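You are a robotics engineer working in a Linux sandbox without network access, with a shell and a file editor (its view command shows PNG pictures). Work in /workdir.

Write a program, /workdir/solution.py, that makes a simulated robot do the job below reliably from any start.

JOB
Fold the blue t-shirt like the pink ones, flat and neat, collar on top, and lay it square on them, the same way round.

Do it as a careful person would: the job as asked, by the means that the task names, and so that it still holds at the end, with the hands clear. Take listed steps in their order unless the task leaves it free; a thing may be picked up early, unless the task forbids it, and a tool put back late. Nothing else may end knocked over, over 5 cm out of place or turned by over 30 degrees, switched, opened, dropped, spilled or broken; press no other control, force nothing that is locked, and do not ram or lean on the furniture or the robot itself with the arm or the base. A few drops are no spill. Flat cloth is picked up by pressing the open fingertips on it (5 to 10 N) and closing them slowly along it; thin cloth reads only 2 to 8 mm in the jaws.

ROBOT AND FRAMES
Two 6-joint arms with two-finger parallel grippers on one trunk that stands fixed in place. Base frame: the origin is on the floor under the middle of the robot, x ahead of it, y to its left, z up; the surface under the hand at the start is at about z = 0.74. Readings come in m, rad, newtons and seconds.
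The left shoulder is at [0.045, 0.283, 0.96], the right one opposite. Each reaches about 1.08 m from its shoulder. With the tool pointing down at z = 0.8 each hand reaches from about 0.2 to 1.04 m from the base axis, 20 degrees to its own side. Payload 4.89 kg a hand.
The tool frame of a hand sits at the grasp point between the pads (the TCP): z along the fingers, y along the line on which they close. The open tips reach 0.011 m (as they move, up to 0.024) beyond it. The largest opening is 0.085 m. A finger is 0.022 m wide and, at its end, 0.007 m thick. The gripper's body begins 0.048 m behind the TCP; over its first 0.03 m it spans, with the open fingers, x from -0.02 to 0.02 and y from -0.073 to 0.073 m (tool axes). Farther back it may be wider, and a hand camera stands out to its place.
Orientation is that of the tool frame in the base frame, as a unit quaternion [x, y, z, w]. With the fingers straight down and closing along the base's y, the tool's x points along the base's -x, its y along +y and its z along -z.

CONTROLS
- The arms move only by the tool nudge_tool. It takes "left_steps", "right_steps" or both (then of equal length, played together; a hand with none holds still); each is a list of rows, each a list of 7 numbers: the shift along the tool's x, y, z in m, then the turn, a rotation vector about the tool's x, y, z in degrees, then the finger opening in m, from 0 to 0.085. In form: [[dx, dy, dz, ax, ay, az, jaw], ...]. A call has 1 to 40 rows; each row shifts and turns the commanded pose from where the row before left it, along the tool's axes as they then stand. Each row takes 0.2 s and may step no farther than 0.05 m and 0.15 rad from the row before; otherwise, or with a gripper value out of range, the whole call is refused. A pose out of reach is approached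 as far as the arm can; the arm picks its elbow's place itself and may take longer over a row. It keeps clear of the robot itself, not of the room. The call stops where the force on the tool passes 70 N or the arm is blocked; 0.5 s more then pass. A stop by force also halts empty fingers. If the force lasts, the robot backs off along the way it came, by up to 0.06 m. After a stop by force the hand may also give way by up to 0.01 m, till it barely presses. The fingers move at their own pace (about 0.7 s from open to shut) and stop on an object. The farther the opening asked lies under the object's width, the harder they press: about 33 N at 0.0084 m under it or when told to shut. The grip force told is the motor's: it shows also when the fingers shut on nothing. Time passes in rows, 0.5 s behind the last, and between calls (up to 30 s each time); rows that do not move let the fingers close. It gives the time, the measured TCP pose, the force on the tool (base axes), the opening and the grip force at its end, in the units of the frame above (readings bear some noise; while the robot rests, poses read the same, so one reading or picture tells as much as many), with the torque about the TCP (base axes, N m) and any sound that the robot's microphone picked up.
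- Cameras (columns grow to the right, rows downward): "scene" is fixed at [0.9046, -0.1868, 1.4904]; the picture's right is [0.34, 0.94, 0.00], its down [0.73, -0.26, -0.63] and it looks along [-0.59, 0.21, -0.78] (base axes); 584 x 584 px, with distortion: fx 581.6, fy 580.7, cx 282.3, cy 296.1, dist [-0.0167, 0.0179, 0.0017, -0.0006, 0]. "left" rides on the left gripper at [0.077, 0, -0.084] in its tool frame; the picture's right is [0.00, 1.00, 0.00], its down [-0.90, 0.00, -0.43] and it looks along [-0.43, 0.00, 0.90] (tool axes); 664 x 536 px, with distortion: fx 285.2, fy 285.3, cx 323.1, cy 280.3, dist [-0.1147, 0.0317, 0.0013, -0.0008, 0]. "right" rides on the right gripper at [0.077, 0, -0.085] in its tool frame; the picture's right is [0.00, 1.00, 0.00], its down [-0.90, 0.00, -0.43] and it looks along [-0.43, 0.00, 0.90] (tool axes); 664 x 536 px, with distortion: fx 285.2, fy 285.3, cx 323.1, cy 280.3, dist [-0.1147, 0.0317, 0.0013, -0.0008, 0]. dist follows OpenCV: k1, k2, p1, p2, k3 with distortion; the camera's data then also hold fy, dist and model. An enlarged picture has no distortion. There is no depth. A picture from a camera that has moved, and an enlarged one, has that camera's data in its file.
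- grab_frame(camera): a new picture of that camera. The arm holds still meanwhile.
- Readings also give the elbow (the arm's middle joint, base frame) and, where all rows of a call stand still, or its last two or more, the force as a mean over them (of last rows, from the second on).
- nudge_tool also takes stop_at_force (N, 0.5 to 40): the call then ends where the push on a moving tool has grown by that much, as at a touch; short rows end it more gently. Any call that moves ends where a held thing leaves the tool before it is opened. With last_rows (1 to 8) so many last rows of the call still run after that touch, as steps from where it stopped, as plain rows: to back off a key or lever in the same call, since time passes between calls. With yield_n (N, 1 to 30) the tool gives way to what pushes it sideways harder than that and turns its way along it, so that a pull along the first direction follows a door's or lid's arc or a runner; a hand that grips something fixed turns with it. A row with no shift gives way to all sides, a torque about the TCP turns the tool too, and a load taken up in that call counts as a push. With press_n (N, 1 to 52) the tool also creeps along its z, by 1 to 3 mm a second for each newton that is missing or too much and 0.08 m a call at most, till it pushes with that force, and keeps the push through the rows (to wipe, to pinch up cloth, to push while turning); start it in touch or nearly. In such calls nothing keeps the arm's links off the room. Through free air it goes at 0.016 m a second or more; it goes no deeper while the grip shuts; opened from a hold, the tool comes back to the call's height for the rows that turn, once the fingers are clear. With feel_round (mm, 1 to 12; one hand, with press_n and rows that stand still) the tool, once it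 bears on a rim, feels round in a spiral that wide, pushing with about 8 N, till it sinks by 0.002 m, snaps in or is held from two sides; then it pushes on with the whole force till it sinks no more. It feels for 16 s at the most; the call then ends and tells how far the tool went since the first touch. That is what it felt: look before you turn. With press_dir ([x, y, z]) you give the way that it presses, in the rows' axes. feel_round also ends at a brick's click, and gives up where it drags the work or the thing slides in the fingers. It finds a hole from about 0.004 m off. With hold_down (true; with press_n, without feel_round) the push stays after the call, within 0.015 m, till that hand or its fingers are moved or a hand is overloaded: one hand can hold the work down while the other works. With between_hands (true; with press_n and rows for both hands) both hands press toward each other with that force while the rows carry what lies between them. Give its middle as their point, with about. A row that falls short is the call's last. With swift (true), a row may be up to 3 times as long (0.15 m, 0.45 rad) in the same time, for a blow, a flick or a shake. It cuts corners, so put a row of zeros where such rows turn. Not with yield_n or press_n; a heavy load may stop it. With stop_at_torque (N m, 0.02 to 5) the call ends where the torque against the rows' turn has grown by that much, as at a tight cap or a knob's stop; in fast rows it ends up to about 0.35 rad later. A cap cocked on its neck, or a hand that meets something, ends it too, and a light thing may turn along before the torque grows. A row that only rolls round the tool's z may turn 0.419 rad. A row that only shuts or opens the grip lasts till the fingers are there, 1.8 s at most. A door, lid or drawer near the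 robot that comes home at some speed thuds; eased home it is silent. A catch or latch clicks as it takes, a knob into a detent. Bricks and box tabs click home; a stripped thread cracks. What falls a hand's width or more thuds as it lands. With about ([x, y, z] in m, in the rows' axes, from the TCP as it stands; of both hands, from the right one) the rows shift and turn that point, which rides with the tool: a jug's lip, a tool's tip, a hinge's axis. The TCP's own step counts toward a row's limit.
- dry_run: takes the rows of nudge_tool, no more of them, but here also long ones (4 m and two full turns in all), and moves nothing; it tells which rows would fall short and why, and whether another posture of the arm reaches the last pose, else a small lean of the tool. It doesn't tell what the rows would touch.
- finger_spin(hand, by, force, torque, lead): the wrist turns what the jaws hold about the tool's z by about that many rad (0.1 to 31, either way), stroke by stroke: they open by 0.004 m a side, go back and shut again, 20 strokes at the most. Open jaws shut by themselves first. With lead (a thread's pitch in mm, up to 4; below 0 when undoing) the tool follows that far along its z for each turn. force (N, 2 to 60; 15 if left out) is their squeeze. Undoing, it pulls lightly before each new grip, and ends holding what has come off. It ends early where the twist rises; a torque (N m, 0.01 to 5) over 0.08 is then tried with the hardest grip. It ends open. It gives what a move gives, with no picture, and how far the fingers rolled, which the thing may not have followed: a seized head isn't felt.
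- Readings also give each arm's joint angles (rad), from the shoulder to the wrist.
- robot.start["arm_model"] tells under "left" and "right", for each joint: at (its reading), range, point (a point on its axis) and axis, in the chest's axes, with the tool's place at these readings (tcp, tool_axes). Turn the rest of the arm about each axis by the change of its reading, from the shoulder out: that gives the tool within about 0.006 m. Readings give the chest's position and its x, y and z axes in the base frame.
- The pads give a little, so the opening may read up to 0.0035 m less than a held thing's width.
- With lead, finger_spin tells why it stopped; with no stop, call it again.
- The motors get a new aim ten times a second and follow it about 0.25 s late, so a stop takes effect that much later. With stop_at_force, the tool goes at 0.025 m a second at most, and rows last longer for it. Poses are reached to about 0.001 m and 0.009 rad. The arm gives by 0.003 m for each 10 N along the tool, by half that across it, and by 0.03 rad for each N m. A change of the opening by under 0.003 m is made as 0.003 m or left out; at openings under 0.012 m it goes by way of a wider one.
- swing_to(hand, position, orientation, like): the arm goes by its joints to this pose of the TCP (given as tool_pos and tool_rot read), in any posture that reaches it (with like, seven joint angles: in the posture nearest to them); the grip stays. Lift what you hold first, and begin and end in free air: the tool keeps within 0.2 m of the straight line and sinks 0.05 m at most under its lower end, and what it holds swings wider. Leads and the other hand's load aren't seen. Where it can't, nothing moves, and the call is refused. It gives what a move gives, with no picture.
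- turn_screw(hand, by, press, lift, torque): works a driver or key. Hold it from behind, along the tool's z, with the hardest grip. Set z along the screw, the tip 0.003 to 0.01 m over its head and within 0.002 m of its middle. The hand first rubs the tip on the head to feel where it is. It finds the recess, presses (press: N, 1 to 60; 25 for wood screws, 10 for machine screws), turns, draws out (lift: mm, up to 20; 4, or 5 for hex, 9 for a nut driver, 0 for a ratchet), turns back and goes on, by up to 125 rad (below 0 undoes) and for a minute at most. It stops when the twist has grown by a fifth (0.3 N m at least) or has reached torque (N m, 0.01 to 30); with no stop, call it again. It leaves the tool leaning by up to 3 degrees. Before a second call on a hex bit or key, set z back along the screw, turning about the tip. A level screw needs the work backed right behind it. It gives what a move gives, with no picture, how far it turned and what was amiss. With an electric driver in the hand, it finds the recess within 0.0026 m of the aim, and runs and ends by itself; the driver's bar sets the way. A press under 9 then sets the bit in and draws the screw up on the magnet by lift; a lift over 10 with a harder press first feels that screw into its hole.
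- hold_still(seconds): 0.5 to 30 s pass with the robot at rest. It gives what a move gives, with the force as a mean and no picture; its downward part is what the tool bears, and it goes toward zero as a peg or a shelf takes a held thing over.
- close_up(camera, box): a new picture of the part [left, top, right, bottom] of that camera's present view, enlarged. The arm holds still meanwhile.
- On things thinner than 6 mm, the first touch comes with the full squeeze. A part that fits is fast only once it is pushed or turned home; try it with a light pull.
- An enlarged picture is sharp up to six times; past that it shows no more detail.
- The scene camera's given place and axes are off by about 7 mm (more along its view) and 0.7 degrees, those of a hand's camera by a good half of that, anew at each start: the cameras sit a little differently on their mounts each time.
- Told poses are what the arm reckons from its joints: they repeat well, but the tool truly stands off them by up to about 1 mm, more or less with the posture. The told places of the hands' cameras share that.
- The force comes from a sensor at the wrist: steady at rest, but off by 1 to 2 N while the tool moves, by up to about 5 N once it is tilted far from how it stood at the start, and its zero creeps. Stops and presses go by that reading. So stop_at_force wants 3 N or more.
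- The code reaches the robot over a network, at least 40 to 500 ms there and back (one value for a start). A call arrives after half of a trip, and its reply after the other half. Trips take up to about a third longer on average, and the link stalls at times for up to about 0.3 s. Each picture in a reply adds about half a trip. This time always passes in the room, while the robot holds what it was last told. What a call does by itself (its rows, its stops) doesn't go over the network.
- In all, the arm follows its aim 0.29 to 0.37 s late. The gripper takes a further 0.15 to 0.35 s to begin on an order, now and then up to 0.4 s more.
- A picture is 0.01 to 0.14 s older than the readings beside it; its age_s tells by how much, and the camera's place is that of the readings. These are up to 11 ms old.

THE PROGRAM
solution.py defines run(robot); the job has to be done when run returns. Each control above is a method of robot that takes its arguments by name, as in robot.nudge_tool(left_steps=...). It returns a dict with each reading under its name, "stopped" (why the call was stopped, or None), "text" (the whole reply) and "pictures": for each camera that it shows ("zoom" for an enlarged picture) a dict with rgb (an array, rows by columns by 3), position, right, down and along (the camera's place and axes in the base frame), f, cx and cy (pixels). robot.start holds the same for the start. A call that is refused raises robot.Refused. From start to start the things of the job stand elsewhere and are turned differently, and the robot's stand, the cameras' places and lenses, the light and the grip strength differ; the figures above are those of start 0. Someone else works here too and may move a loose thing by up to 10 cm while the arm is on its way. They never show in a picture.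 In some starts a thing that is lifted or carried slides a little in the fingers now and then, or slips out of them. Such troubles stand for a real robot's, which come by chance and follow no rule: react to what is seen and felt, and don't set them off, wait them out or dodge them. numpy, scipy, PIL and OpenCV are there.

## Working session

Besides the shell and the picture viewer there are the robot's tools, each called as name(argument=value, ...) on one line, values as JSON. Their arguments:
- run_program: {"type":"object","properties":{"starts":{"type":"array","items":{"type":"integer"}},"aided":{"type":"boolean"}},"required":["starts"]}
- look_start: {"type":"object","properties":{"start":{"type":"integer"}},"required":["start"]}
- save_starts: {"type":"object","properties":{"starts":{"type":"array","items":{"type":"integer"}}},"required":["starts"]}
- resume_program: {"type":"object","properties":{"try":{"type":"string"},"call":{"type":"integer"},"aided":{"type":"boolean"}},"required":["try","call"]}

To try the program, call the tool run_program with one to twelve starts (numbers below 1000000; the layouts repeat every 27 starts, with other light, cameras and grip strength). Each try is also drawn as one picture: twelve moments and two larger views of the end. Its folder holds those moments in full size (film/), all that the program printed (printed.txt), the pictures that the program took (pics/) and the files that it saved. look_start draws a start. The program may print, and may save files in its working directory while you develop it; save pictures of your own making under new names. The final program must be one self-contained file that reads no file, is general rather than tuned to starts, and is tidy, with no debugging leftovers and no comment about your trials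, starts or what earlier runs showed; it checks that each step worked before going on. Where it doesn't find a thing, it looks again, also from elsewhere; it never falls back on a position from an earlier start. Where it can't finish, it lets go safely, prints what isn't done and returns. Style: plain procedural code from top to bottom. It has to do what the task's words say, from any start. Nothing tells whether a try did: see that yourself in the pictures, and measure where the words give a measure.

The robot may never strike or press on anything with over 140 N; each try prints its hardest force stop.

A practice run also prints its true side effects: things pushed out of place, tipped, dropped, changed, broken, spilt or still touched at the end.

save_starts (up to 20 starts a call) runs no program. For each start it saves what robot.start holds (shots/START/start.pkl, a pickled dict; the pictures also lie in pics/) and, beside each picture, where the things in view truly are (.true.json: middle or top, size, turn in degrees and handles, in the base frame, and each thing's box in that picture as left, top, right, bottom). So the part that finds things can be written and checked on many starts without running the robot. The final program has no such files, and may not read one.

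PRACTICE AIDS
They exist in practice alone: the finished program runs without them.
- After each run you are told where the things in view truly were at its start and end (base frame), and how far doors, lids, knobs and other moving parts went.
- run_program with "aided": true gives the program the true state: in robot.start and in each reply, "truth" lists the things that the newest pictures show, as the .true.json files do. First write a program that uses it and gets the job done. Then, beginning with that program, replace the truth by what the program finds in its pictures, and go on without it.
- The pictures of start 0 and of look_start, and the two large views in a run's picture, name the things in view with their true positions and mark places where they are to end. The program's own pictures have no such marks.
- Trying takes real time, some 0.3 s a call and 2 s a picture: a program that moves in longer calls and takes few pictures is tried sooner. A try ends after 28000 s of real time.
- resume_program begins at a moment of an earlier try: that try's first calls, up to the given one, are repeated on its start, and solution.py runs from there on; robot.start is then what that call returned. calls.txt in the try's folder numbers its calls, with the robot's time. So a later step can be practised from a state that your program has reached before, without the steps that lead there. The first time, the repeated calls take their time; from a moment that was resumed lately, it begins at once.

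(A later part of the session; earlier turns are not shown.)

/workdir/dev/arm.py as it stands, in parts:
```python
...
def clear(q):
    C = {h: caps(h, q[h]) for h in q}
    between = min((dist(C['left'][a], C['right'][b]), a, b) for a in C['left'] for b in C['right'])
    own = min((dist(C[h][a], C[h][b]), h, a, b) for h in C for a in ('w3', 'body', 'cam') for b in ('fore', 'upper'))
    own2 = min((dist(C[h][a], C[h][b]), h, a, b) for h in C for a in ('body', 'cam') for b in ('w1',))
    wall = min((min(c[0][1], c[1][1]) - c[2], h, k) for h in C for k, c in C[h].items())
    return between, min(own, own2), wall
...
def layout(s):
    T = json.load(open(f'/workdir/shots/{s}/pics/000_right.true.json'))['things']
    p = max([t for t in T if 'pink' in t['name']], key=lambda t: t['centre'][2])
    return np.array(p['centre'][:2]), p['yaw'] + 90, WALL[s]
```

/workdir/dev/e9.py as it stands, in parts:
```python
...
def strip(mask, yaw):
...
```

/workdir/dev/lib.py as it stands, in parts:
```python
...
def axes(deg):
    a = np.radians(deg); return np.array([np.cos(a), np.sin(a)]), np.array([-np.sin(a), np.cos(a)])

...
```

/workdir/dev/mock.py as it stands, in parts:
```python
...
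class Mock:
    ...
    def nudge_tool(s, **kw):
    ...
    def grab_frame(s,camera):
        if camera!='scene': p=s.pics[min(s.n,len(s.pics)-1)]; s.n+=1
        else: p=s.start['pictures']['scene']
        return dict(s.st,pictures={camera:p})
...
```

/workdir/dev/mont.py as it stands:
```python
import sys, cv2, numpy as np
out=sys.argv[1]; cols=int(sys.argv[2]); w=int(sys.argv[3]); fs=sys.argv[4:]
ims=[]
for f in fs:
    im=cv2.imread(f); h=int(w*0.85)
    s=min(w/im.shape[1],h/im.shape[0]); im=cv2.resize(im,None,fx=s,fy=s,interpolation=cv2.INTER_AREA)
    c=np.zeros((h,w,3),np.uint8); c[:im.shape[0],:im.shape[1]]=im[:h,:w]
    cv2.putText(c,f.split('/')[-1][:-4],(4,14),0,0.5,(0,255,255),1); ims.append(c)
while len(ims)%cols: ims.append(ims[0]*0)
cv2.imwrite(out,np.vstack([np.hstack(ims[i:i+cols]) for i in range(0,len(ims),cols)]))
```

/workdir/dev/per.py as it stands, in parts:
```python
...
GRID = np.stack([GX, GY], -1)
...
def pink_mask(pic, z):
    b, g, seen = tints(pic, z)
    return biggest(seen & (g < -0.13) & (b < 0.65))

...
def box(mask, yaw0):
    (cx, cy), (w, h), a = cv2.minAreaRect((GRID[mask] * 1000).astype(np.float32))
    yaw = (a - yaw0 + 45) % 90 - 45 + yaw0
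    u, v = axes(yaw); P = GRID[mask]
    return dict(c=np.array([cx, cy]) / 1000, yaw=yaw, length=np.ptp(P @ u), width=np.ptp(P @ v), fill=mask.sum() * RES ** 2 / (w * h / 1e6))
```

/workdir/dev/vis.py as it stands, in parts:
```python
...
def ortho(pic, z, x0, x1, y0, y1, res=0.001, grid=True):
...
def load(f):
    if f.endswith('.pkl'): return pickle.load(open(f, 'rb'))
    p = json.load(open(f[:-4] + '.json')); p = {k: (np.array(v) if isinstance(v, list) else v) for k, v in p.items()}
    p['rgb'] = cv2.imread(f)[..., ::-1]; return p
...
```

```bash
cd /workdir; ls runs/015_start4 runs/015_start4/pics runs/016_start27; cat runs/015_start4/printed.txt; cat runs/015_start4/calls.txt | cut -c1-150; python3 - <<'E'
import pickle,cv2,glob,numpy as np
fs=sorted(glob.glob('runs/01[67]_start*/v1.pkl'))
ims=[]
for f in fs:
    p=pickle.load(open(f,'rb')); im=p['rgb'][...,::-1].copy(); im=cv2.resize(im,None,fx=.6,fy=.6,interpolation=cv2.INTER_AREA); cv2.putText(im,f.split('/')[1],(5,15),0,.5,(0,255,255)); ims.append(im)
cv2.imwrite('dev/m.png',np.vstack([np.hstack(ims[i:i+4]) for i in range(0,16,4)]))
E
```

```text
runs/015_start4:
a0.pkl
a1.pkl
a2.pkl
a3.pkl
a4.pkl
calls.txt
down.pkl
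film
film.png
in.pkl
low.pkl
pat.pkl
pics
printed.txt
right.pkl
solution.py
sunk.pkl

runs/015_start4/pics:
000_left.json
000_left.png
000_right.json
000_right.png
000_scene.json
000_scene.png
003_right.json
003_right.png
017_right.json
017_right.png
028_left.json
028_left.png
030_left.json
030_left.png
032_left.json
032_left.png
035_left.json
035_left.png
037_left.json
037_left.png
042_right.json
042_right.png
045_left.json
045_left.png
051_scene.json
051_scene.png
056_scene.json
056_scene.png
058_right.json
058_right.png

runs/016_start27:
calls.txt
film
film.png
pics
printed.txt
s1.pkl
solution.py
v0.pkl
v1.pkl
pressed t=12/22  w 0.0356 0.0356
shut t=15/43  w 0.0036 0.0032
  T a1 hL(209,155,4) hR(197,-167,2) sR(96,-174,1) sL(100,171,1) neck(204,0,7) top 26
{'o': array([ 0.4224048 , -0.02920181]), 'yaw': np.float64(5.8551315314581), 'half': np.float64(0.16688088614660776), 'length': np.float64(0.2278572211998069)}
pressed t=35/137  w 0.0356 0.0352
shut t=42/200  w 0.0064 0.0048
top t=47/243  w 0.0024 0.0044
  T in hL(212,55,155) hR(189,110,-15) sR(101,102,-41) sL(109,71,72) neck(208,28,143) top 222
  T right hL(212,-77,164) hR(195,-25,5) sR(117,26,1) sL(109,-61,81) neck(209,-103,152) top 231
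  T sunk hL(214,-78,94) hR(191,-28,6) sR(117,26,1) sL(109,-63,14) neck(210,-106,82) top 162
  T low hL(212,-5,30) hR(193,-32,8) sR(117,26,1) sL(109,-65,9) neck(207,-59,35) top 97
  T down hL(213,40,1) hR(195,-24,1) sR(116,25,0) sL(114,-43,9) neck(211,8,11) top 40
  T a2 hL(214,39,1) hR(195,-25,1) sR(115,25,0) sL(114,-43,9) neck(211,7,7) top 39
{'c': array([ 0.49712967, -0.40415402]), 'yaw': -4.8990936279296875, 'length': np.float64(0.23046921287755068), 'width': np.float64(0.19904159542653488), 'fill': np.float64(0.9156592703591271)}
  T a3 hL(214,39,1) hR(195,-25,1) sR(115,25,0) sL(114,-43,9) neck(211,7,7) top 39
end t=68/390  w 0.0852 0.0852
pat t=77/412  w 0.0852 0.02
[0.1, -0.4, 2.4] [0.4098, -0.4446, 0.8173]
  T pat hL(214,39,1) hR(195,-25,1) sR(115,25,0) sL(114,-43,9) neck(211,7,7) top 30
pat t=83/437  w 0.0852 0.02
[0.0, -0.7, 1.3] [0.4127, -0.4049, 0.8171]
  T pat hL(214,39,1) hR(195,-25,1) sR(115,25,0) sL(114,-43,9) neck(211,7,7) top 30
  T a4 hL(214,39,1) hR(195,-25,1) sR(115,25,0) sL(114,-43,9) neck(211,7,7) top 30
{'c': array([ 0.49777472, -0.40429495]), 'yaw': -4.8990936279296875, 'length': np.float64(0.22915972887708103), 'width': np.float64(0.1992123963103184), 'fill': np.float64(0.9175610128535648)}
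1 1.6 s nudge_tool
2 4.1 s nudge_tool
3 4.2 s grab_frame
4 7.8 s nudge_tool
5 9.3 s nudge_tool
6 10.5 s nudge_tool
7 12.0 s nudge_tool
8 14.7 s nudge_tool
9 21.3 s nudge_tool
10 23.6 s nudge_tool
11 24.6 s nudge_tool
12 27.9 s nudge_tool
13 28.0 s grab_frame
14 30.7 s nudge_tool
15 32.4 s nudge_tool
16 33.6 s nudge_tool
17 34.9 s nudge_tool
18 41.8 s nudge_tool
19 46.6 s nudge_tool
20 49.7 s nudge_tool
21 49.9 s grab_frame
22 52.1 s nudge_tool
23 52.2 s grab_frame
24 53.9 s nudge_tool
25 54.0 s grab_frame
26 56.0 s nudge_tool
27 56.1 s grab_frame
28 58.1 s nudge_tool
29 58.4 s grab_frame
30 61.5 s nudge_tool
31 63.6 s nudge_tool
32 65.3 s nudge_tool
33 65.4 s grab_frame
34 68.2 s nudge_tool
35 68.3 s grab_frame
36 70.9 s nudge_tool
37 73.7 s nudge_tool
38 77.2 s nudge_tool
39 78.5 s nudge_tool
40 78.7 s grab_frame
41 79.8 s nudge_tool
42 83.2 s nudge_tool
43 84.5 s nudge_tool
44 84.6 s grab_frame
45 86.5 s nudge_tool
46 86.6 s grab_frame
```

View /workdir/dev/m.png

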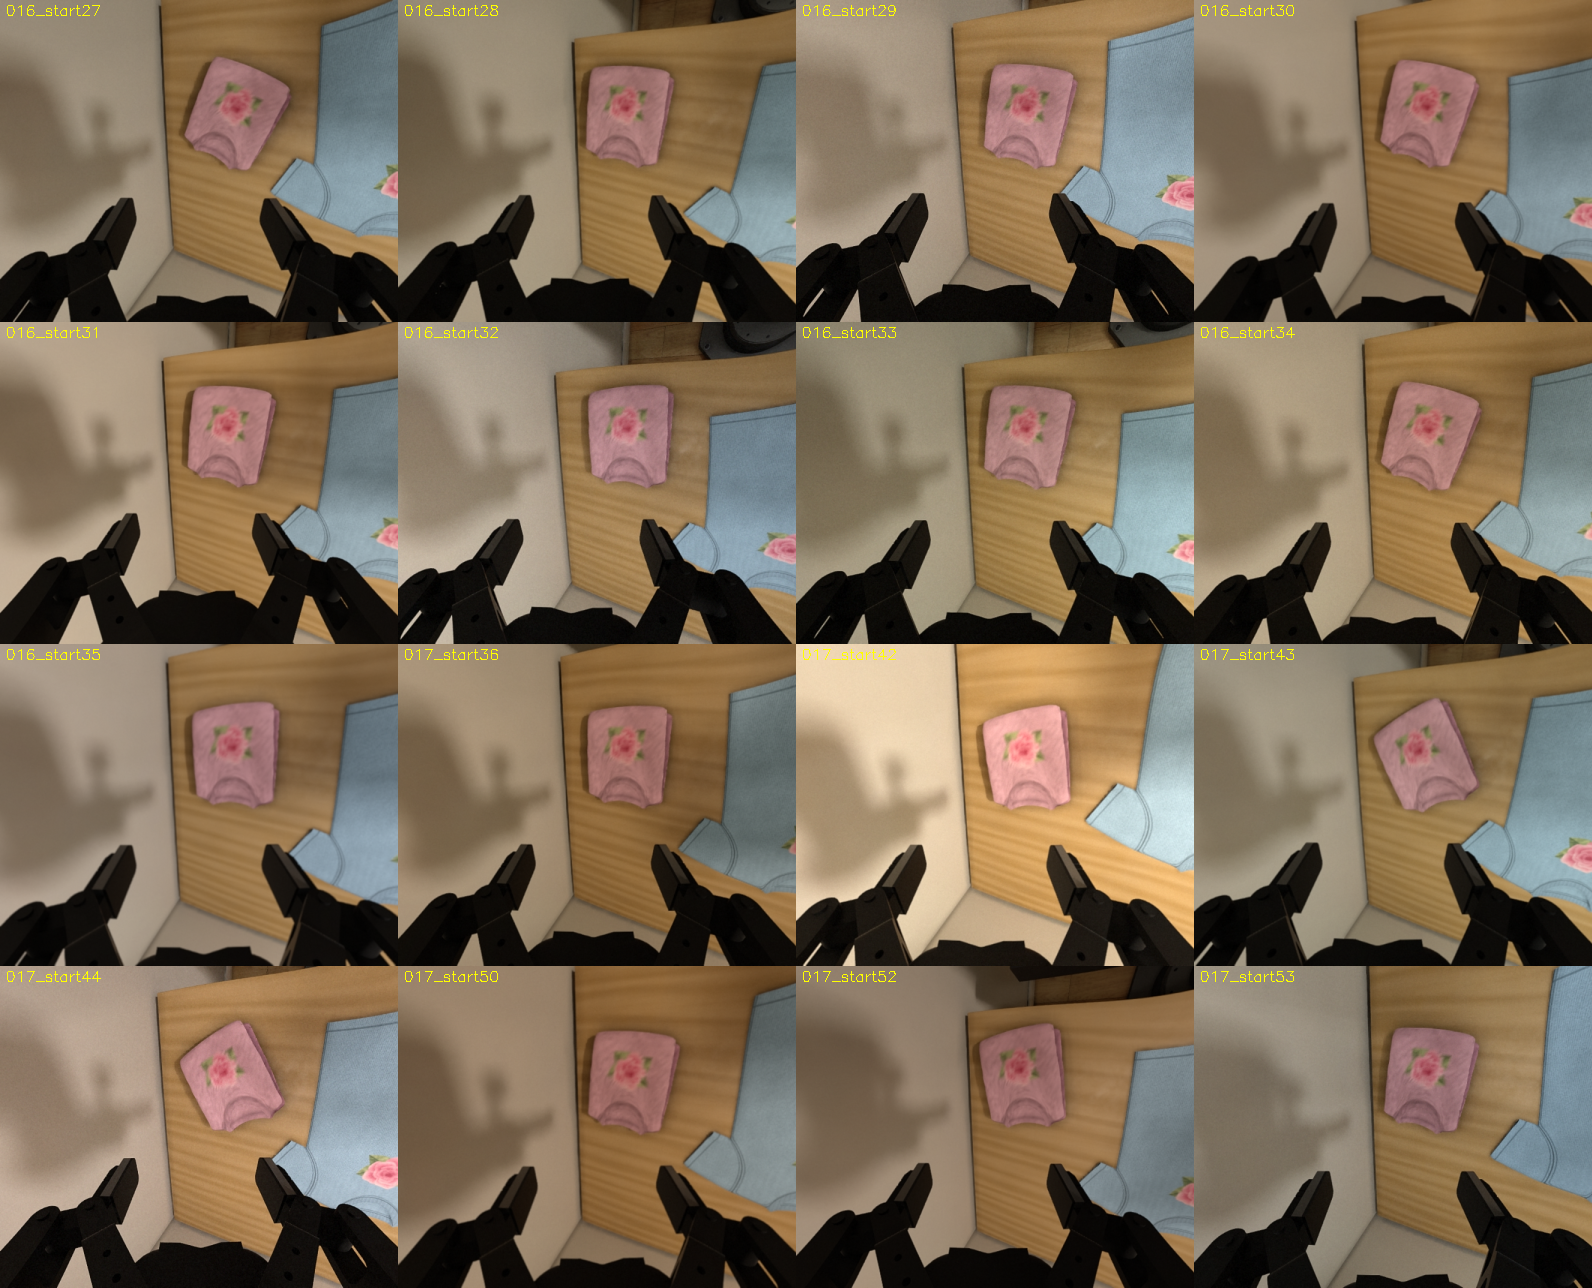

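```bash
cd /workdir; python3 dev/mont.py dev/m2.png 3 560 runs/015_start4/pics/0{17_right,28_left,32_left,42_right,45_left,58_right}.png
cat > dev/p1.py <<'E'
import sys; sys.path.insert(0,'dev')
exec(open('dev/lib.py').read()); exec(open('dev/per.py').read())
import arm, glob, json
for d in sorted(glob.glob('runs/01[67]_start*')):
    s=int(d.split('start')[1]); c,yaw,w=arm.layout(s%27)
    T=json.load(open(f'shots/{s%27}/pics/000_right.true.json'))['things']
    pk=sorted([t for t in T if 'pink' in t['name']],key=lambda t:t['centre'][2])
    u,v=axes(yaw); lo=np.array(pk[0]['centre'][:2])-c
    out='%3d lower(%3.0f,%3.0f,%4.1f) '%(s,1e3*lo@u,1e3*lo@v,pk[0]['yaw']-pk[1]['yaw'])
    for n in ('v0','v1'):
        p=pickle.load(open(f'{d}/{n}.pkl','rb'))
        for m in (pink_mask(p,0.778),pink_mask(p,0.782)&pink_mask(p,0.745)):
            b=box(m,0); e=b['c']-c
            out+='| %3.0f %3.0f %4.1f %3.0f %3.0f '%(1e3*e@u,1e3*e@v,b['yaw']-yaw,1e3*b['length'],1e3*b['width'])
    print(out)
print(pk)
E
python3 dev/p1.py
```

```text
 27 lower(  8,  7,-3.0) |  -8   5 -0.5 223 194 |  -5   2 -0.6 212 182 |  -6   6 -0.8 220 185 |  -8   6 -0.1 217 183 
 28 lower( 10, -0,-2.0) |  -7  13 -0.4 218 197 |  -8   7 -0.3 215 177 |  -5   2  0.3 215 184 |  -6   3  0.3 212 182 
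 29 lower( 10, -2,-2.0) | -14  10 -0.5 218 199 | -12   3 -0.8 211 177 | -11   4 -0.1 217 185 | -11   4  0.7 215 183 
 30 lower(  9,  1,-2.0) |  -5  16 -0.1 220 198 |  -2  11 -0.2 213 180 |  -4  10  0.5 218 185 |  -5  11  0.7 215 183 
 31 lower( 10, -1,-2.0) |  -8  18 -0.0 215 192 |  -9  12 -0.5 213 176 |  -8   4  0.2 212 181 |  -9   5  0.1 210 179 
 32 lower( 12,  5,-3.0) |  -8   1 -1.6 217 196 |  -7  -5 -0.6 218 179 |  -7  -5 -0.5 217 186 |  -7  -4 -1.4 215 184 
 33 lower( 10, -2,-2.0) |  -6  12 -0.2 218 195 |  -6   6 -0.3 213 177 |  -5   5  0.3 216 184 |  -5   6  0.8 214 183 
 34 lower( 10,  1,-2.0) |  -7  11 -0.2 219 195 |  -5   6 -0.5 213 179 |  -4   7 -0.0 218 185 |  -4   7  0.6 216 183 
 35 lower( 13,  6,-3.0) |  -0   8 -0.7 223 201 |  -1   2 -0.9 221 182 |  -5   8 -0.2 221 189 |  -5   9 -0.2 218 187 
 36 lower( 10,  4,-2.0) |   3  16 -1.0 216 194 |   3  10 -0.3 217 177 |   0   6  0.2 216 184 |  -0   7  0.2 213 182 
 42 lower( 13, 10,-3.0) |  -5   9 -1.0 219 198 |  -6   3 -0.8 216 179 |  -4   4 -0.4 220 188 |  -4   5 -0.4 217 185 
 43 lower(  7,  1,-2.0) |  -4   7 -0.4 226 197 |  -5   2 -0.5 219 180 |  -4   3  0.2 222 188 |  -5   4  0.1 219 184 
 44 lower(  7,  2,-3.0) |  -3  15 -0.3 223 194 |  -5   9 -0.2 217 178 |  -8   9 -0.4 217 184 |  -7   9 -0.0 215 179 
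 50 lower( 10, -0,-2.0) |  -7  10 -0.1 221 200 |  -5   3 -0.5 211 181 |  -6   6  0.5 217 186 |  -7   7  0.4 215 184 
 52 lower( 13, 10,-3.0) |   5  19 -1.3 224 199 |   3  11 -1.1 215 175 |  -2   6 -0.2 215 184 |  -2   6 -0.7 214 180 
 53 lower( 10, -3,-3.0) |  -1  12 -1.8 223 205 |  -1   3 -1.7 219 180 |  -1   9 -0.0 220 187 |  -2  10  0.1 217 185 
[{'name': 'folded pink t-shirt', 'centre': [0.516, -0.536, 0.75], 'size': [0.189, 0.229, 0.021], 'yaw': -99.0, 'tilt': 0, 'foot_top_z': [0.738, 0.762], 'box': [289, 191, 301, 323]}, {'name': 'folded pink t-shirt', 'centre': [0.506, -0.532, 0.771], 'size': [0.189, 0.229, 0.021], 'yaw': -96.0, 'tilt': 0, 'foot_top_z': [0.761, 0.782], 'box': [151, 170, 291, 334]}]
```

View /workdir/dev/m2.png

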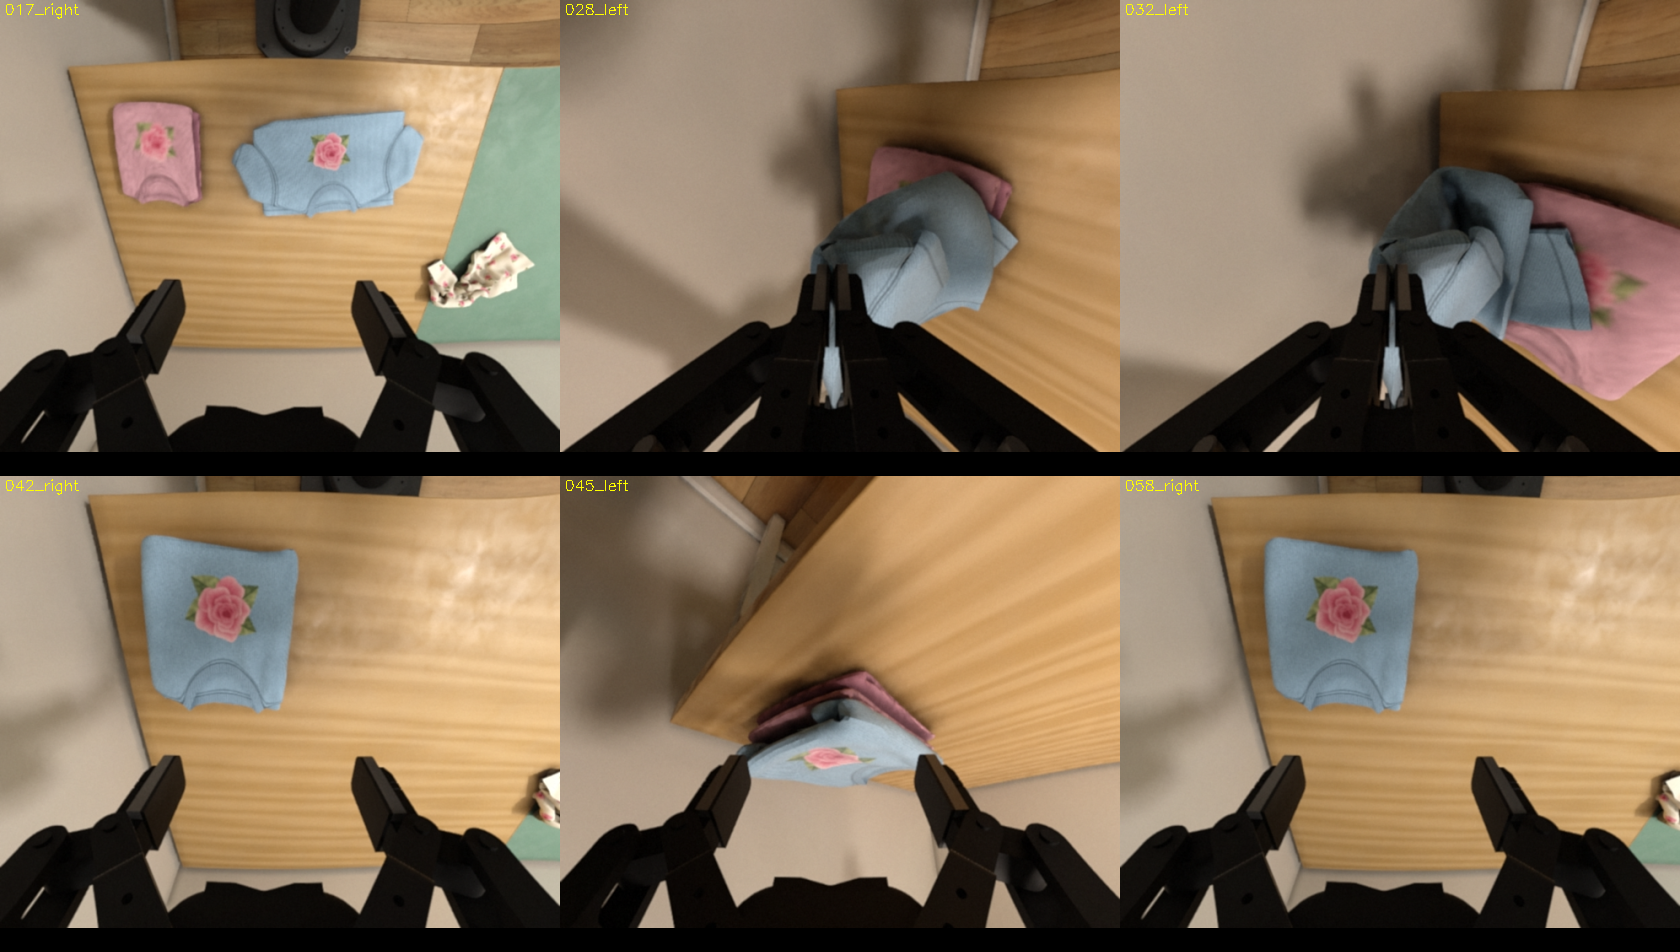

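```bash
cd /workdir; cat > dev/p2.py <<'E'
import sys; sys.path.insert(0,'dev')
exec(open('dev/lib.py').read()); exec(open('dev/per.py').read())
import arm, glob, json, vis
ims=[]
for d in sorted(glob.glob('runs/01[67]_start*'))[::2]:
    s=int(d.split('start')[1]); c,yaw,w=arm.layout(s%27)
    u,v=axes(yaw); p=pickle.load(open(f'{d}/v1.pkl','rb'))
    res=0.0008
    x0,x1,y0,y1=c[0]-.16,c[0]+.16,c[1]-.16,c[1]+.16
    im=vis.ortho(p,0.776,x0,x1,y0,y1,res,False)[:400,:400].copy()
    P=np.array([c+u*a*.1145+v*b*.0945 for a,b in((1,1),(1,-1),(-1,-1),(-1,1))])
    cv2.polylines(im,[np.round(np.c_[(y1-P[:,1])/res,(x1-P[:,0])/res]).astype(np.int32)],True,(0,255,0))
    m=pink_mask(p,0.776); cs,_=cv2.findContours(m.astype(np.uint8),0,1); P=np.array([GRID[b,a] for a,b in cs[0][:,0]])
    cv2.polylines(im,[np.round(np.c_[(y1-P[:,1])/res,(x1-P[:,0])/res]).astype(np.int32)],True,(255,0,0))
    ims.append(im)
cv2.imwrite('dev/m.png',np.vstack([np.hstack(ims[i:i+4]) for i in (0,4)]))
E
python3 dev/p2.py
```

```text
(no output)
```

View /workdir/dev/m.png

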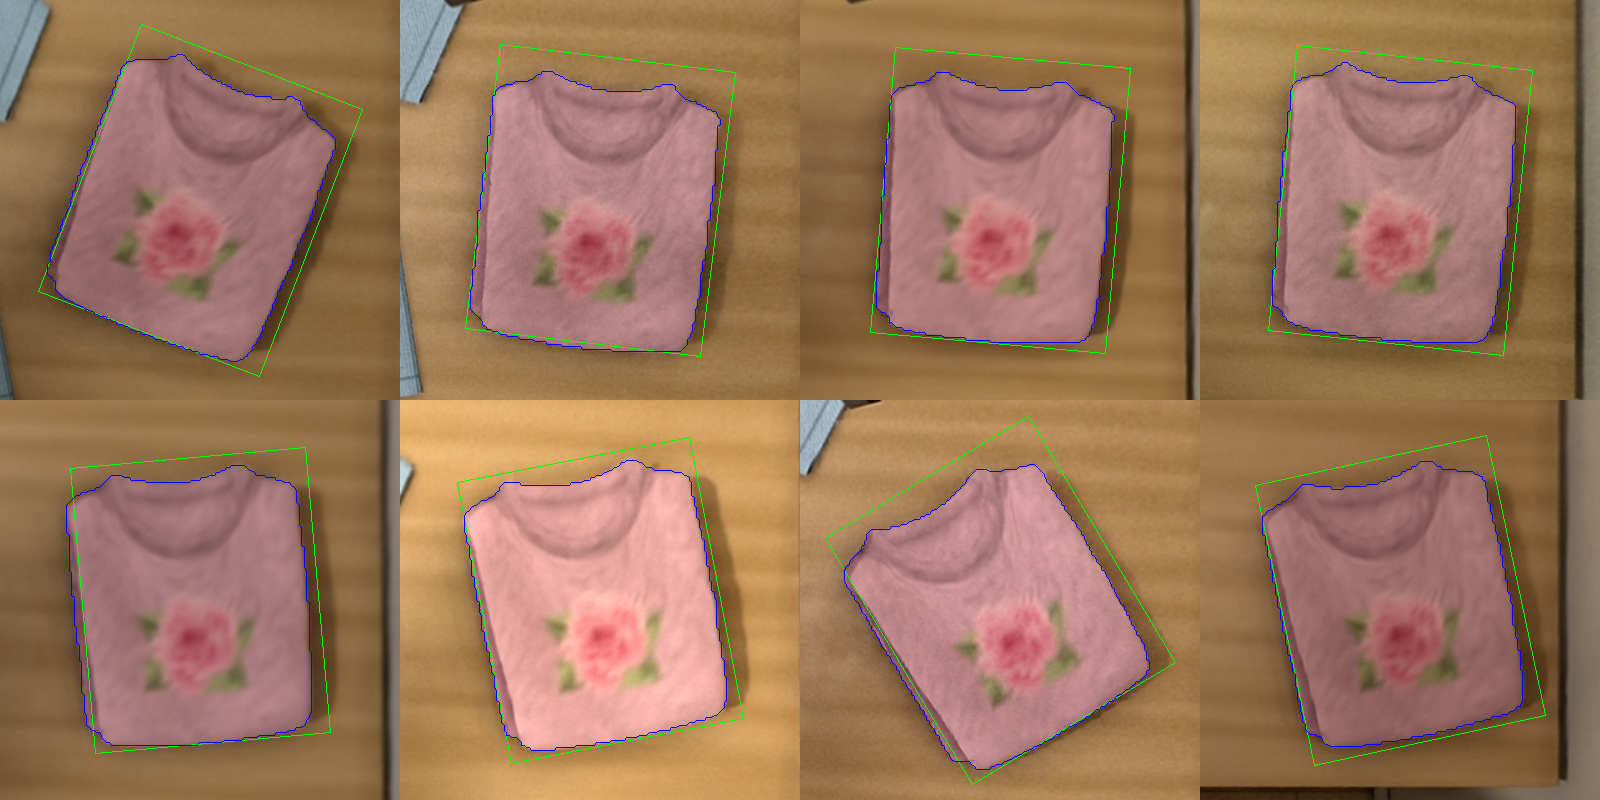

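```bash
cd /workdir
cat > dev/main.py <<'E'
"""Fold the blue t-shirt like the pink ones and lay it square on them.

The shirt is first halved, with the hem under the collar. It is then picked up along the line of
its left fold, so that the left side hangs behind the rest, and laid on the pile in one sweep that
turns the right side under. A frame is a dict with an origin and a yaw: its u runs towards the
collar, its v to the left.
"""
import cv2
import numpy as np
from scipy.spatial.transform import Rotation

TABLE = 0.74
TIP = 0.0245                    # from the TCP to the shut fingertips
SIDES = {'left': 1, 'right': -1}
OPEN, PINCH, LOOSE, SHUT = 0.085, 0.035, 0.024, 0.0
VIEWPOINTS = [(0.5, -0.1, 1.22), (0.42, -0.2, 1.26), (0.56, 0.0, 1.2)]
TRIES = 4

CELL = 0.002                    # pictures are laid onto a level grid with cells of this size
GRID = np.stack(np.meshgrid(np.arange(0.1, 1.1, CELL), np.arange(-0.8, 0.6, CELL), indexing='ij'), -1)

now = {}                        # the latest readings


class Unfinished(Exception):
    """The job cannot go on; the message tells why."""


# ---------------------------------------------------------------- geometry

def axes(yaw):
    c, s = np.cos(np.radians(yaw)), np.sin(np.radians(yaw))
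    return np.array([c, s]), np.array([-s, c])


def point(frame, u, v, z):
    along, across = axes(frame['yaw'])
    return np.array([*(frame['origin'] + u * along + v * across), z])


def pointing_down(yaw=0.0):
    return Rotation.from_euler('z', yaw, degrees=True) * Rotation.from_quat([0, 1, 0, 0])


def leaned(turn, towards, degrees):
    """The orientation tipped so that the fingers point towards a level direction."""
    return Rotation.from_rotvec(np.cross([0, 0, -1], [*towards, 0]) * degrees, degrees=True) * turn


# ---------------------------------------------------------------- moving

def tip_pose(hand):
    turn = Rotation.from_quat(now[hand + '_tool_rot'])
    return now[hand + '_tool_pos'] + turn.apply([0, 0, TIP]), turn


def rows_through(keys, step):
    """Rows that lead the fingertips straight from key to key; a key is {hand: (tip, turn, jaw)}."""
    rows = {hand: [] for hand in keys[0]}
    last = {hand: tip_pose(hand) for hand in rows}
    for key in keys:
        count = 1
        for hand, (tip, turn, _) in key.items():
            way, angle = np.linalg.norm(tip - last[hand][0]), (last[hand][1].inv() * turn).magnitude()
            count = max(count, int(np.ceil(max(way / step, angle / 0.13))))
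        for hand, (tip, turn, jaw) in key.items():
            start, facing = last[hand]
            spin = (facing.inv() * turn).as_rotvec() / count
            for _ in range(count):
                after = facing * Rotation.from_rotvec(spin)
                shift = (tip - start) / count + facing.apply([0, 0, TIP]) - after.apply([0, 0, TIP])
                rows[hand].append([*facing.inv().apply(shift).tolist(), *np.degrees(spin).tolist(), jaw])
                facing = after
            last[hand] = np.array(tip), turn
    return rows


def play(robot, rows, **options):
    """Runs the rows and returns why they were stopped, or None."""
    for first in range(0, len(next(iter(rows.values()))), 40):
        now.update(robot.nudge_tool(**{hand + '_steps': rows[hand][first:first + 40] for hand in rows}, **options))
        if now['stopped']:
            break
    return now['stopped']


def move(robot, keys, step=0.045):
    if play(robot, rows_through(keys, step)):
        raise Unfinished('a move was stopped: %s' % now['stopped'])


def rise(robot, jaw):
    """Lifts both hands straight up, out of reach of the cloth."""
    key = {}
    for hand in SIDES:
        tip, turn = tip_pose(hand)
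        key[hand] = ([tip[0], tip[1], max(tip[2], TABLE + 0.15)], turn, jaw)
    move(robot, [key])


def picture(robot, camera):
    now.update(robot.grab_frame(camera=camera))
    return now['pictures'][camera]


def overview(robot, viewpoint):
    """The whole table as the right hand's camera sees it, with the left hand out of the way."""
    move(robot, [{'left': ([0.45, 0.33, 1.08], pointing_down(), OPEN), 'right': (viewpoint, pointing_down(), OPEN)}])
    return picture(robot, 'right')


# ---------------------------------------------------------------- seeing

def tints(pic, z):
    """Blueness and greenness of each grid cell at height z, against the wood, and which cells are seen."""
    ray = np.dstack([GRID, np.full(GRID.shape[:2], z)]) - pic['position']
    depth = np.maximum(ray @ pic['along'], 1e-3)
    x, y = ray @ pic['right'] / depth, ray @ pic['down'] / depth
    r2 = x * x + y * y
    k1, k2, p1, p2, k3 = pic['dist']
    radial = 1 + k1 * r2 + k2 * r2 ** 2 + k3 * r2 ** 3
    column = pic['cx'] + pic['f'] * (x * radial + 2 * p1 * x * y + p2 * (r2 + 2 * x * x))
    row = pic['cy'] + pic['fy'] * (y * radial + 2 * p2 * x * y + p1 * (r2 + 2 * y * y))
    column, row = (np.where(r2 < 3, a, -9).astype(np.float32) for a in (column, row))
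    rgb = cv2.remap(cv2.GaussianBlur(pic['rgb'].astype(np.float32), (0, 0), 0.7), column, row, cv2.INTER_LINEAR)
    red, green, blue = np.moveaxis(np.log(rgb + 4), -1, 0)
    blueness, greenness = blue - red, green - (red + blue) / 2
    seen = rgb.max(-1) > 35
    if not seen.any():
        return blueness, greenness, seen
    wood = seen & (blueness <= np.percentile(blueness[seen], 35))
    return blueness - np.median(blueness[wood]), greenness - np.median(greenness[wood]), seen


def grown(mask, cells):
    return cv2.dilate(mask.astype(np.uint8), np.ones((2 * cells + 1,) * 2, np.uint8)) > 0


def shrunk(mask, cells):
    return ~grown(~mask, cells)


def largest_patch(mask):
    """The largest connected part of a mask, with its holes filled."""
    outlines, _ = cv2.findContours(grown(shrunk(mask, 1), 1).astype(np.uint8), cv2.RETR_EXTERNAL, cv2.CHAIN_APPROX_NONE)
    patch = np.zeros(mask.shape, np.uint8)
    if outlines:
        cv2.drawContours(patch, [max(outlines, key=cv2.contourArea)], -1, 1, -1)
    return patch > 0


def blue_cloth(pic, z):
    blueness, greenness, seen = tints(pic, z)
    greenness = cv2.blur(greenness, (5, 5))
    core = largest_patch(seen & (cv2.blur(blueness, (5, 5)) > 0.62) & (greenness < 0.03) & (greenness > -0.16))
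    if not core.any():
        return core
    return largest_patch(core | grown(core, 3) & seen & (blueness > 0.5 * np.median(blueness[core])))


def pink_cloth(pic, z):
    blueness, greenness, seen = tints(pic, z)
    return largest_patch(seen & (greenness < -0.13) & (blueness < 0.65))


def bare_wood(pic, z):
    blueness, greenness, seen = tints(pic, z)
    return shrunk(seen & (blueness < 0.2) & (np.abs(greenness) < 0.07), 1)


def area(mask):
    return mask.sum() * CELL ** 2


def outline(points, along, outward, start, end):
    """Pairs (place along, how far outward the points reach there) for a stretch of an edge."""
    place, reach = points @ along, points @ outward
    strips = [(at, reach[np.abs(place - at) < 0.003]) for at in np.arange(start + 0.003, end, 0.006)]
    return np.array([(at, strip.max()) for at, strip in strips if len(strip)]).reshape(-1, 2)


def reach(points, along, outward, start, end):
    """How far outward a straight stretch of an edge lies."""
    return np.median(outline(points, along, outward, start, end)[:, 1])


def slant(points, along, outward, start, end):
    """By how many degrees a straight stretch of an edge runs outward."""
    return np.degrees(np.polyfit(*outline(points, along, outward, start, end).T, 1)[0])


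def symmetry(mask, yaw):
    """The share of a mask that falls on itself when it is mirrored about its middle line at this yaw."""
    points, across = GRID[mask][::7], axes(yaw)[1]
    mirrored = points - 2 * np.outer((points - points.mean(0)) @ across, across)
    cells = np.clip(np.round((mirrored - GRID[0, 0]) / CELL).astype(int), 0, np.array(mask.shape) - 1)
    return mask[cells[:, 0], cells[:, 1]].mean()


def flat_shirt(pic):
    """The frame of the outspread shirt, from the middle of its hem, and its size; None if it isn't seen whole."""
    mask = blue_cloth(pic, TABLE + 0.004)
    if area(mask) < 0.08:
        return None
    points = GRID[mask]
    yaw = max(np.arange(-90, 90, 0.5), key=lambda angle: symmetry(mask, angle))
    if symmetry(mask, yaw) < 0.9:
        return None
    u, v = axes(yaw)
    aside = np.abs((points - points.mean(0)) @ v)
    sleeves = points[aside > 0.8 * aside.max()]
    if (sleeves.mean(0) - points.mean(0)) @ u < 0:
        yaw, u, v = yaw + 180, -u, -v
    hem = (points @ u).min()
    yaw += (slant(points, u, v, hem + 0.03, hem + 0.2) - slant(points, u, -v, hem + 0.03, hem + 0.2)) / 2
    u, v = axes(yaw)
    hem = (points @ u).min()
    left, right = (reach(points, u, side * v, hem + 0.03, hem + 0.2) for side in (1, -1))
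    middle = (left - right) / 2
    hem = -reach(points, v, -u, middle - 0.1, middle + 0.1)
    return dict(origin=hem * u + middle * v, yaw=yaw, length=(points @ u).max() - hem, width=left + right,
                span=np.ptp(points @ v))


def halved_shirt(pic, flat):
    """The frame of the halved shirt, from the middle of its fold, and its size; None if it isn't so."""
    mask = blue_cloth(pic, TABLE + 0.008)
    if area(mask) < 0.4 * flat['length'] * flat['width']:
        return None
    points, yaw = GRID[mask], flat['yaw']
    for _ in range(2):
        u, v = axes(yaw)
        middle = (points @ v).mean()
        yaw += slant(points, v, -u, middle - 0.12, middle + 0.12)
    u, v = axes(yaw)
    middle = (points @ v).mean()
    fold = -reach(points, v, -u, middle - 0.12, middle + 0.12)
    left, right = (reach(points, u, side * v, fold + 0.008, fold + 0.026) for side in (1, -1))
    length = (points @ u).max() - fold
    if abs(length - flat['length'] / 2) > 0.04 or abs(left + right - flat['width']) > 0.06:
        return None
    return dict(origin=fold * u + (left - right) / 2 * v, yaw=yaw, length=length, width=flat['width'])


def folded_pile(pic, top):
    """The frame of the pile, from the middle of its fold edge, and its size; None if it isn't seen whole."""
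    mask = pink_cloth(pic, top - 0.006)
    if area(mask) < 0.02:
        return None
    points = GRID[mask]
    _, (first, second), angle = cv2.minAreaRect((points * 1000).astype(np.float32))
    if area(mask) < 0.8 * first * second / 1e6:
        return None
    yaw = ((angle if first > second else angle + 90) + 90) % 180 - 90
    u, v = axes(yaw)
    # The neckline leaves the collar end hollow, while the folded end is full.
    if (points @ u > (points @ u).max() - 0.012).sum() > (points @ u < (points @ u).min() + 0.012).sum():
        yaw, u, v = yaw + 180, -u, -v
    near, far = (points @ u).min(), (points @ u).max()
    left, right = (reach(points, u, side * v, near + 0.03, far - 0.04) for side in (1, -1))
    return dict(origin=near * u + (left - right) / 2 * v, yaw=yaw, length=far - near, width=left + right, top=top)


def find(robot, what, recognise):
    """Looks from one viewpoint after another till recognise finds the thing in the picture."""
    for viewpoint in VIEWPOINTS:
        found = recognise(overview(robot, viewpoint))
        if found:
            return found
    raise Unfinished('%s is not to be seen' % what)


def has_moved(before, after, cloth, z):
    """Whether the fixed camera now sees bare wood where it saw this cloth before."""
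    return area(shrunk(cloth(before, z), 1) & bare_wood(after, z)) > 0.0005


# ---------------------------------------------------------------- the steps

def over_pile(pile, u, v, z, jaw):
    """The right hand over the pile, its wrist leaning in over the table and away from what stands behind the pile."""
    return {'right': (point(pile, u, v, z), leaned(pointing_down(), (0, -1), 35), jaw)}


def find_pile(robot):
    """Finds the pile, feels how high it is and measures it from close by."""
    for _ in range(TRIES):
        pile = find(robot, 'the pile of pink shirts', lambda pic: folded_pile(pic, TABLE + 0.04))
        middle = pile['length'] / 2
        move(robot, [over_pile(pile, middle, 0, TABLE + 0.13, SHUT)])
        touched = play(robot, rows_through([over_pile(pile, middle, 0, TABLE + 0.01, SHUT)], 0.005), stop_at_force=4)
        top = tip_pose('right')[0][2]
        move(robot, [over_pile(pile, middle + 0.02, 0, top + 0.05, SHUT), over_pile(pile, middle + 0.02, -0.02, top + 0.27, OPEN)])
        pile = folded_pile(picture(robot, 'right'), top)
        if touched and pile:
            return pile
    raise Unfinished('the pile of pink shirts could not be measured')


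def pinch(robot, key, cloth_z, before):
    """Takes up the cloth under the tips of a key. False, with the hands lifted, if it has moved or isn't caught."""
    def at(z):
        return {hand: ([*tip[:2], z], turn, PINCH) for hand, (tip, turn, _) in key.items()}

    def press(jaws):
        return play(robot, {hand: [[0, 0, 0, 0, 0, 0, jaw] for jaw in jaws] for hand in key}, press_n=7)

    move(robot, [at(TABLE + 0.16), at(TABLE + 0.02)], 0.04)
    move(robot, [at(cloth_z)], 0.01)
    press([PINCH] * 3)
    if not has_moved(before, picture(robot, 'scene'), blue_cloth, cloth_z):
        press([PINCH / 2, SHUT])
        if all(now[hand + '_width'] > 0.0012 for hand in key):
            return True
    rise(robot, PINCH)
    return False


def carry(robot, keys, step):
    """Moves the pinched cloth and makes sure that both hands still have it."""
    move(robot, keys, step)
    if any(now[hand + '_width'] < 0.0005 for hand in SIDES):
        raise Unfinished('the shirt slipped out of the fingers')


def across_shirt(frame, width, u, height, lean, jaw=SHUT):
    """Both hands on a line across the shirt, near its sides, closing along the shirt."""
    along = axes(frame['yaw'])[0]
    return {hand: (point(frame, u, side * (width / 2 - 0.028), TABLE + height),
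                   leaned(pointing_down(frame['yaw'] - 90 * side), along, lean), jaw) for hand, side in SIDES.items()}


def fold_in_half(robot):
    """Lifts the shirt by its middle line and lays it down backwards, so that the collar half comes on top."""
    for _ in range(TRIES):
        pile = find(robot, 'the pile of pink shirts', lambda pic: folded_pile(pic, TABLE + 0.04))
        shirt = find(robot, 'an outspread blue shirt', flat_shirt)
        half, width = shirt['length'] / 2, shirt['width']
        if pinch(robot, across_shirt(shirt, width, half, 0, 0), TABLE + 0.004, picture(robot, 'scene')):
            break
    else:
        raise Unfinished('the outspread shirt could not be picked up')

    # The fold goes where both arms reach it well and the right sleeve stays off the pile.
    fold = point(shirt, max(0.03, 0.44 - shirt['origin'][0]), 0, 0)[:2]
    across = axes(shirt['yaw'])[1]
    pile_edge = max(point(pile, u, pile['width'] / 2, 0)[:2] @ across for u in (0, pile['length']))
    fold += across * max(0, pile_edge + 0.03 + shirt['span'] / 2 - fold @ across)
    goal = dict(origin=fold, yaw=shirt['yaw'])

    lay = [(1.32, 1.09, 35), (1.19, 0.92, 35), (0.83, 0.67, 35), (0.25, 0.134, 40), (0.05, 0.045, 40)]
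    carry(robot, [across_shirt(shirt, width, half + 0.01, 0.025, 0)]
          + [across_shirt(goal, width, u * half, z * half, lean) for u, z, lean in lay], 0.025)
    leave = [(0.011, 0.013, 40), (-0.024, 0.05, 35), (-0.004, 0.14, 20)]
    move(robot, [across_shirt(goal, width, u, z, lean, LOOSE) for u, z, lean in leave], 0.02)
    return shirt


def along_shirt(frame, length, v, z, leans, spread=1.0, jaw=SHUT):
    """Both hands on a line along the halved shirt, the left at its fold, the right at its shoulder, closing across it.

    They lean to the right by leans, and their wrists stand apart by a share spread of the most."""
    along, across = axes(frame['yaw'])
    places = {'left': (0.022, 5 + 5 * spread, leans[0]), 'right': (length - 0.046, -14 - 6 * spread, leans[1])}
    return {hand: (point(frame, u, v, z), leaned(leaned(pointing_down(frame['yaw']), along, apart), -across, lean), jaw)
            for hand, (u, apart, lean) in places.items()}


def lay_on_pile(robot, flat):
    """Lifts the halved shirt by the line of its left fold and lays it on the pile, turning both sides under."""
    half = flat['length'] / 2
    for _ in range(TRIES):
        pile = find_pile(robot)
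        shirt = find(robot, 'a neatly halved shirt', lambda pic: halved_shirt(pic, flat))
        edge = pile['width'] / 2 + 0.003
        before = picture(robot, 'scene')
        if pinch(robot, along_shirt(shirt, half, edge, TABLE, (0, 0), 0), TABLE + 0.008, before):
            break
    else:
        raise Unfinished('the halved shirt could not be picked up')

    hang, top = edge + shirt['width'] / 2, pile['top']
    carry(robot, [along_shirt(shirt, half, edge - 0.01, TABLE + 0.03, (0, 0), 0),
                  along_shirt(shirt, half, edge - 0.16, TABLE + 0.2, (35, 10), 0),
                  along_shirt(pile, half, edge + 0.1, top + hang + 0.09, (LEAN, 40))], 0.028)
    picture(robot, 'scene'), picture(robot, 'left')

    # The right side is drawn onto the pile and stays there; the rest is laid back over it.
    lay = [(edge + 0.1, hang + 0.067), (edge - 0.047, hang - 0.053), (0.012 - edge, hang - 0.043),
           (0.017 - edge, 2 * edge - 0.044), (0, edge - 0.012)]
    for v, z in lay:
        carry(robot, [along_shirt(pile, half, v, top + z, (LEAN, 42))], 0.02)
    carry(robot, [along_shirt(pile, half, edge - 0.012, top + 0.022, (50, 40), 0)], 0.02)
    leave = [(-0.012, 0.022, 40), (-0.012, 0.022, 40), (0.033, 0.057, 40), (0.1, 0.15, 30)]
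    move(robot, [along_shirt(pile, half, edge + v, top + z, (50, lean), 0, LOOSE) for v, z, lean in leave], 0.02)
    move(robot, [{'left': ([0.45, 0.1, 1.03], pointing_down(), OPEN)}])
    return pile


LEAN = 55


def pat_flat(robot, pile):
    """Presses down the corners where the side folds cross the first fold."""
    for side in (-1, 1):
        u, v = 0.025, side * (pile['width'] / 2 - 0.033)
        above = over_pile(pile, u, v, pile['top'] + 0.08, 0.02)
        move(robot, [above])
        play(robot, rows_through([over_pile(pile, u, v, pile['top'] + 0.012, 0.02)], 0.015), stop_at_force=10)
        move(robot, [above], 0.03)


def overhangs(robot, pile):
    """How far the folded shirt reaches beyond each of the pile's four edges."""
    move(robot, [over_pile(pile, pile['length'] / 2 + 0.02, -0.02, pile['top'] + 0.27, OPEN)])
    points = GRID[blue_cloth(picture(robot, 'right'), pile['top'] + 0.012)] - pile['origin']
    if not len(points):
        raise Unfinished('the blue shirt is not to be seen on the pile')
    u, v = (points @ axis for axis in axes(pile['yaw']))
    return np.array([-u.min(), u.max() - pile['length'], v.max() - pile['width'] / 2, -v.min() - pile['width'] / 2])


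def let_go(robot):
    """Lowers whatever the hands hold, opens them and lifts them clear."""
    poses = {hand: tip_pose(hand) for hand in SIDES}
    for lift, jaw in ((0, PINCH), (0.12, PINCH)):
        play(robot, rows_through([{hand: (tip + [0, 0, lift], turn, jaw) for hand, (tip, turn) in poses.items()}], 0.02))


def run(robot):
    now.update(robot.start)
    try:
        flat = fold_in_half(robot)
        pile = lay_on_pile(robot, flat)
        pat_flat(robot, pile)
        beyond = overhangs(robot, pile)
        print('Beyond the pile at fold, collar, left and right, in mm:', np.round(beyond * 1000))
    except (Unfinished, robot.Refused) as reason:
        let_go(robot)
        print('The shirt does not lie folded on the pile:', reason)
E
cat > dev/p3.py <<'E'
import sys,glob,pickle; sys.path.insert(0,'dev')
from main import *
import arm, json
for d in sorted(glob.glob('runs/01[67]_start*')):
    s=int(d.split('start')[1]); c,yaw,w=arm.layout(s%27); u,v=axes(yaw); o=c-u*.1145
    out='%3d '%s
    for n in ('v0','v1'):
        p=pickle.load(open(f'{d}/{n}.pkl','rb')); b=folded_pile(p,0.782); e=b['origin']-o
        P=GRID[pink_cloth(p,.776)]@u
        out+='| %3.0f %3.0f %4.1f %3.0f %3.0f r%.2f'%(1e3*e@u,1e3*e@v,b['yaw']-yaw,1e3*b['length'],1e3*b['width'],(P>P.max()-.012).sum()/(P<P.min()+.012).sum())
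    f=flat_shirt(pickle.load(open(f'{d}/v0.pkl','rb')))
    T=[t for t in json.load(open(f'shots/{s%27}/pics/000_right.true.json'))['things'] if t['name'].startswith('blue')][0]
    k=np.array(T['own_corners'])[:,:2]; hem=(k[0]+k[1])/2; v=(k[0]-k[1])/np.linalg.norm(k[0]-k[1]); u=np.array([v[1],-v[0]])
    e=f['origin']-hem
    out+=' || %3.0f %3.0f %4.1f %3.0f %3.0f %3.0f'%(1e3*e@u,1e3*e@v,f['yaw']-np.degrees(np.arctan2(u[1],u[0])),1e3*f['length'],1e3*f['width'],1e3*f['span'])
    print(out)
E
python3 dev/p3.py
```

```text
 27 |  -5   6 -0.6 225 192 r0.54|  -2   6 -0.1 221 184 r0.47 ||  -2   3 -0.2 452 335 521
 28 |  -1  12  0.3 217 193 r0.64|   2   1  0.3 217 182 r0.48 ||  -3   2 -0.3 444 330 511
 29 |  -8  10 -0.3 220 195 r0.55|  -5   3  0.2 219 183 r0.47 ||  -9   2  0.2 447 333 515
 30 |  -0  15  0.0 222 195 r0.51|   2   8  1.0 218 184 r0.44 ||   2   8  0.4 449 334 519
 31 |  -1  17 -0.2 215 189 r0.67|   0   3  0.6 213 180 r0.61 ||  -2   5  0.0 442 328 510
 32 |  -3   1 -0.5 221 192 r0.48|  -1  -4 -0.6 219 184 r0.47 ||  -7  -6 -0.3 444 332 513
 33 |  -0  11  0.1 219 192 r0.53|   2   4  0.3 218 183 r0.50 ||  -1   4 -0.1 448 333 516
 34 |  -2  11 -0.2 221 193 r0.51|   2   5  0.6 219 184 r0.44 ||  -1   7 -0.3 450 335 520
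 35 |   3   9 -0.8 224 198 r0.70|  -1   9 -0.2 221 186 r0.57 ||  -2   3  0.3 455 337 524
 36 |  10  17 -1.0 218 192 r0.50|   7   6  0.2 218 182 r0.46 ||   6   4  0.1 447 332 517
 42 |  -0  10 -0.8 220 196 r0.66|   1   5 -0.6 220 186 r0.52 ||  -4   1  0.3 449 335 520
 43 |  -2   7 -0.2 226 194 r0.44|  -2   2  0.2 223 187 r0.46 ||  -4  -0 -0.3 450 334 519
 44 |  -1  14 -0.3 224 191 r0.38|  -2  10 -0.7 218 183 r0.38 ||  -8   1 -0.0 442 330 511
 50 |  -3   9 -0.2 223 197 r0.49|   0   3  1.4 218 184 r0.43 ||  -3   2  0.0 447 333 516
 52 |   7  19 -1.0 224 196 r0.41|   4   6 -0.4 217 183 r0.46 ||  -1   3  0.0 445 329 512
 53 |   2  14 -1.6 223 200 r0.72|   3  10 -0.3 222 185 r0.43 ||   1   5 -0.0 454 335 525
```

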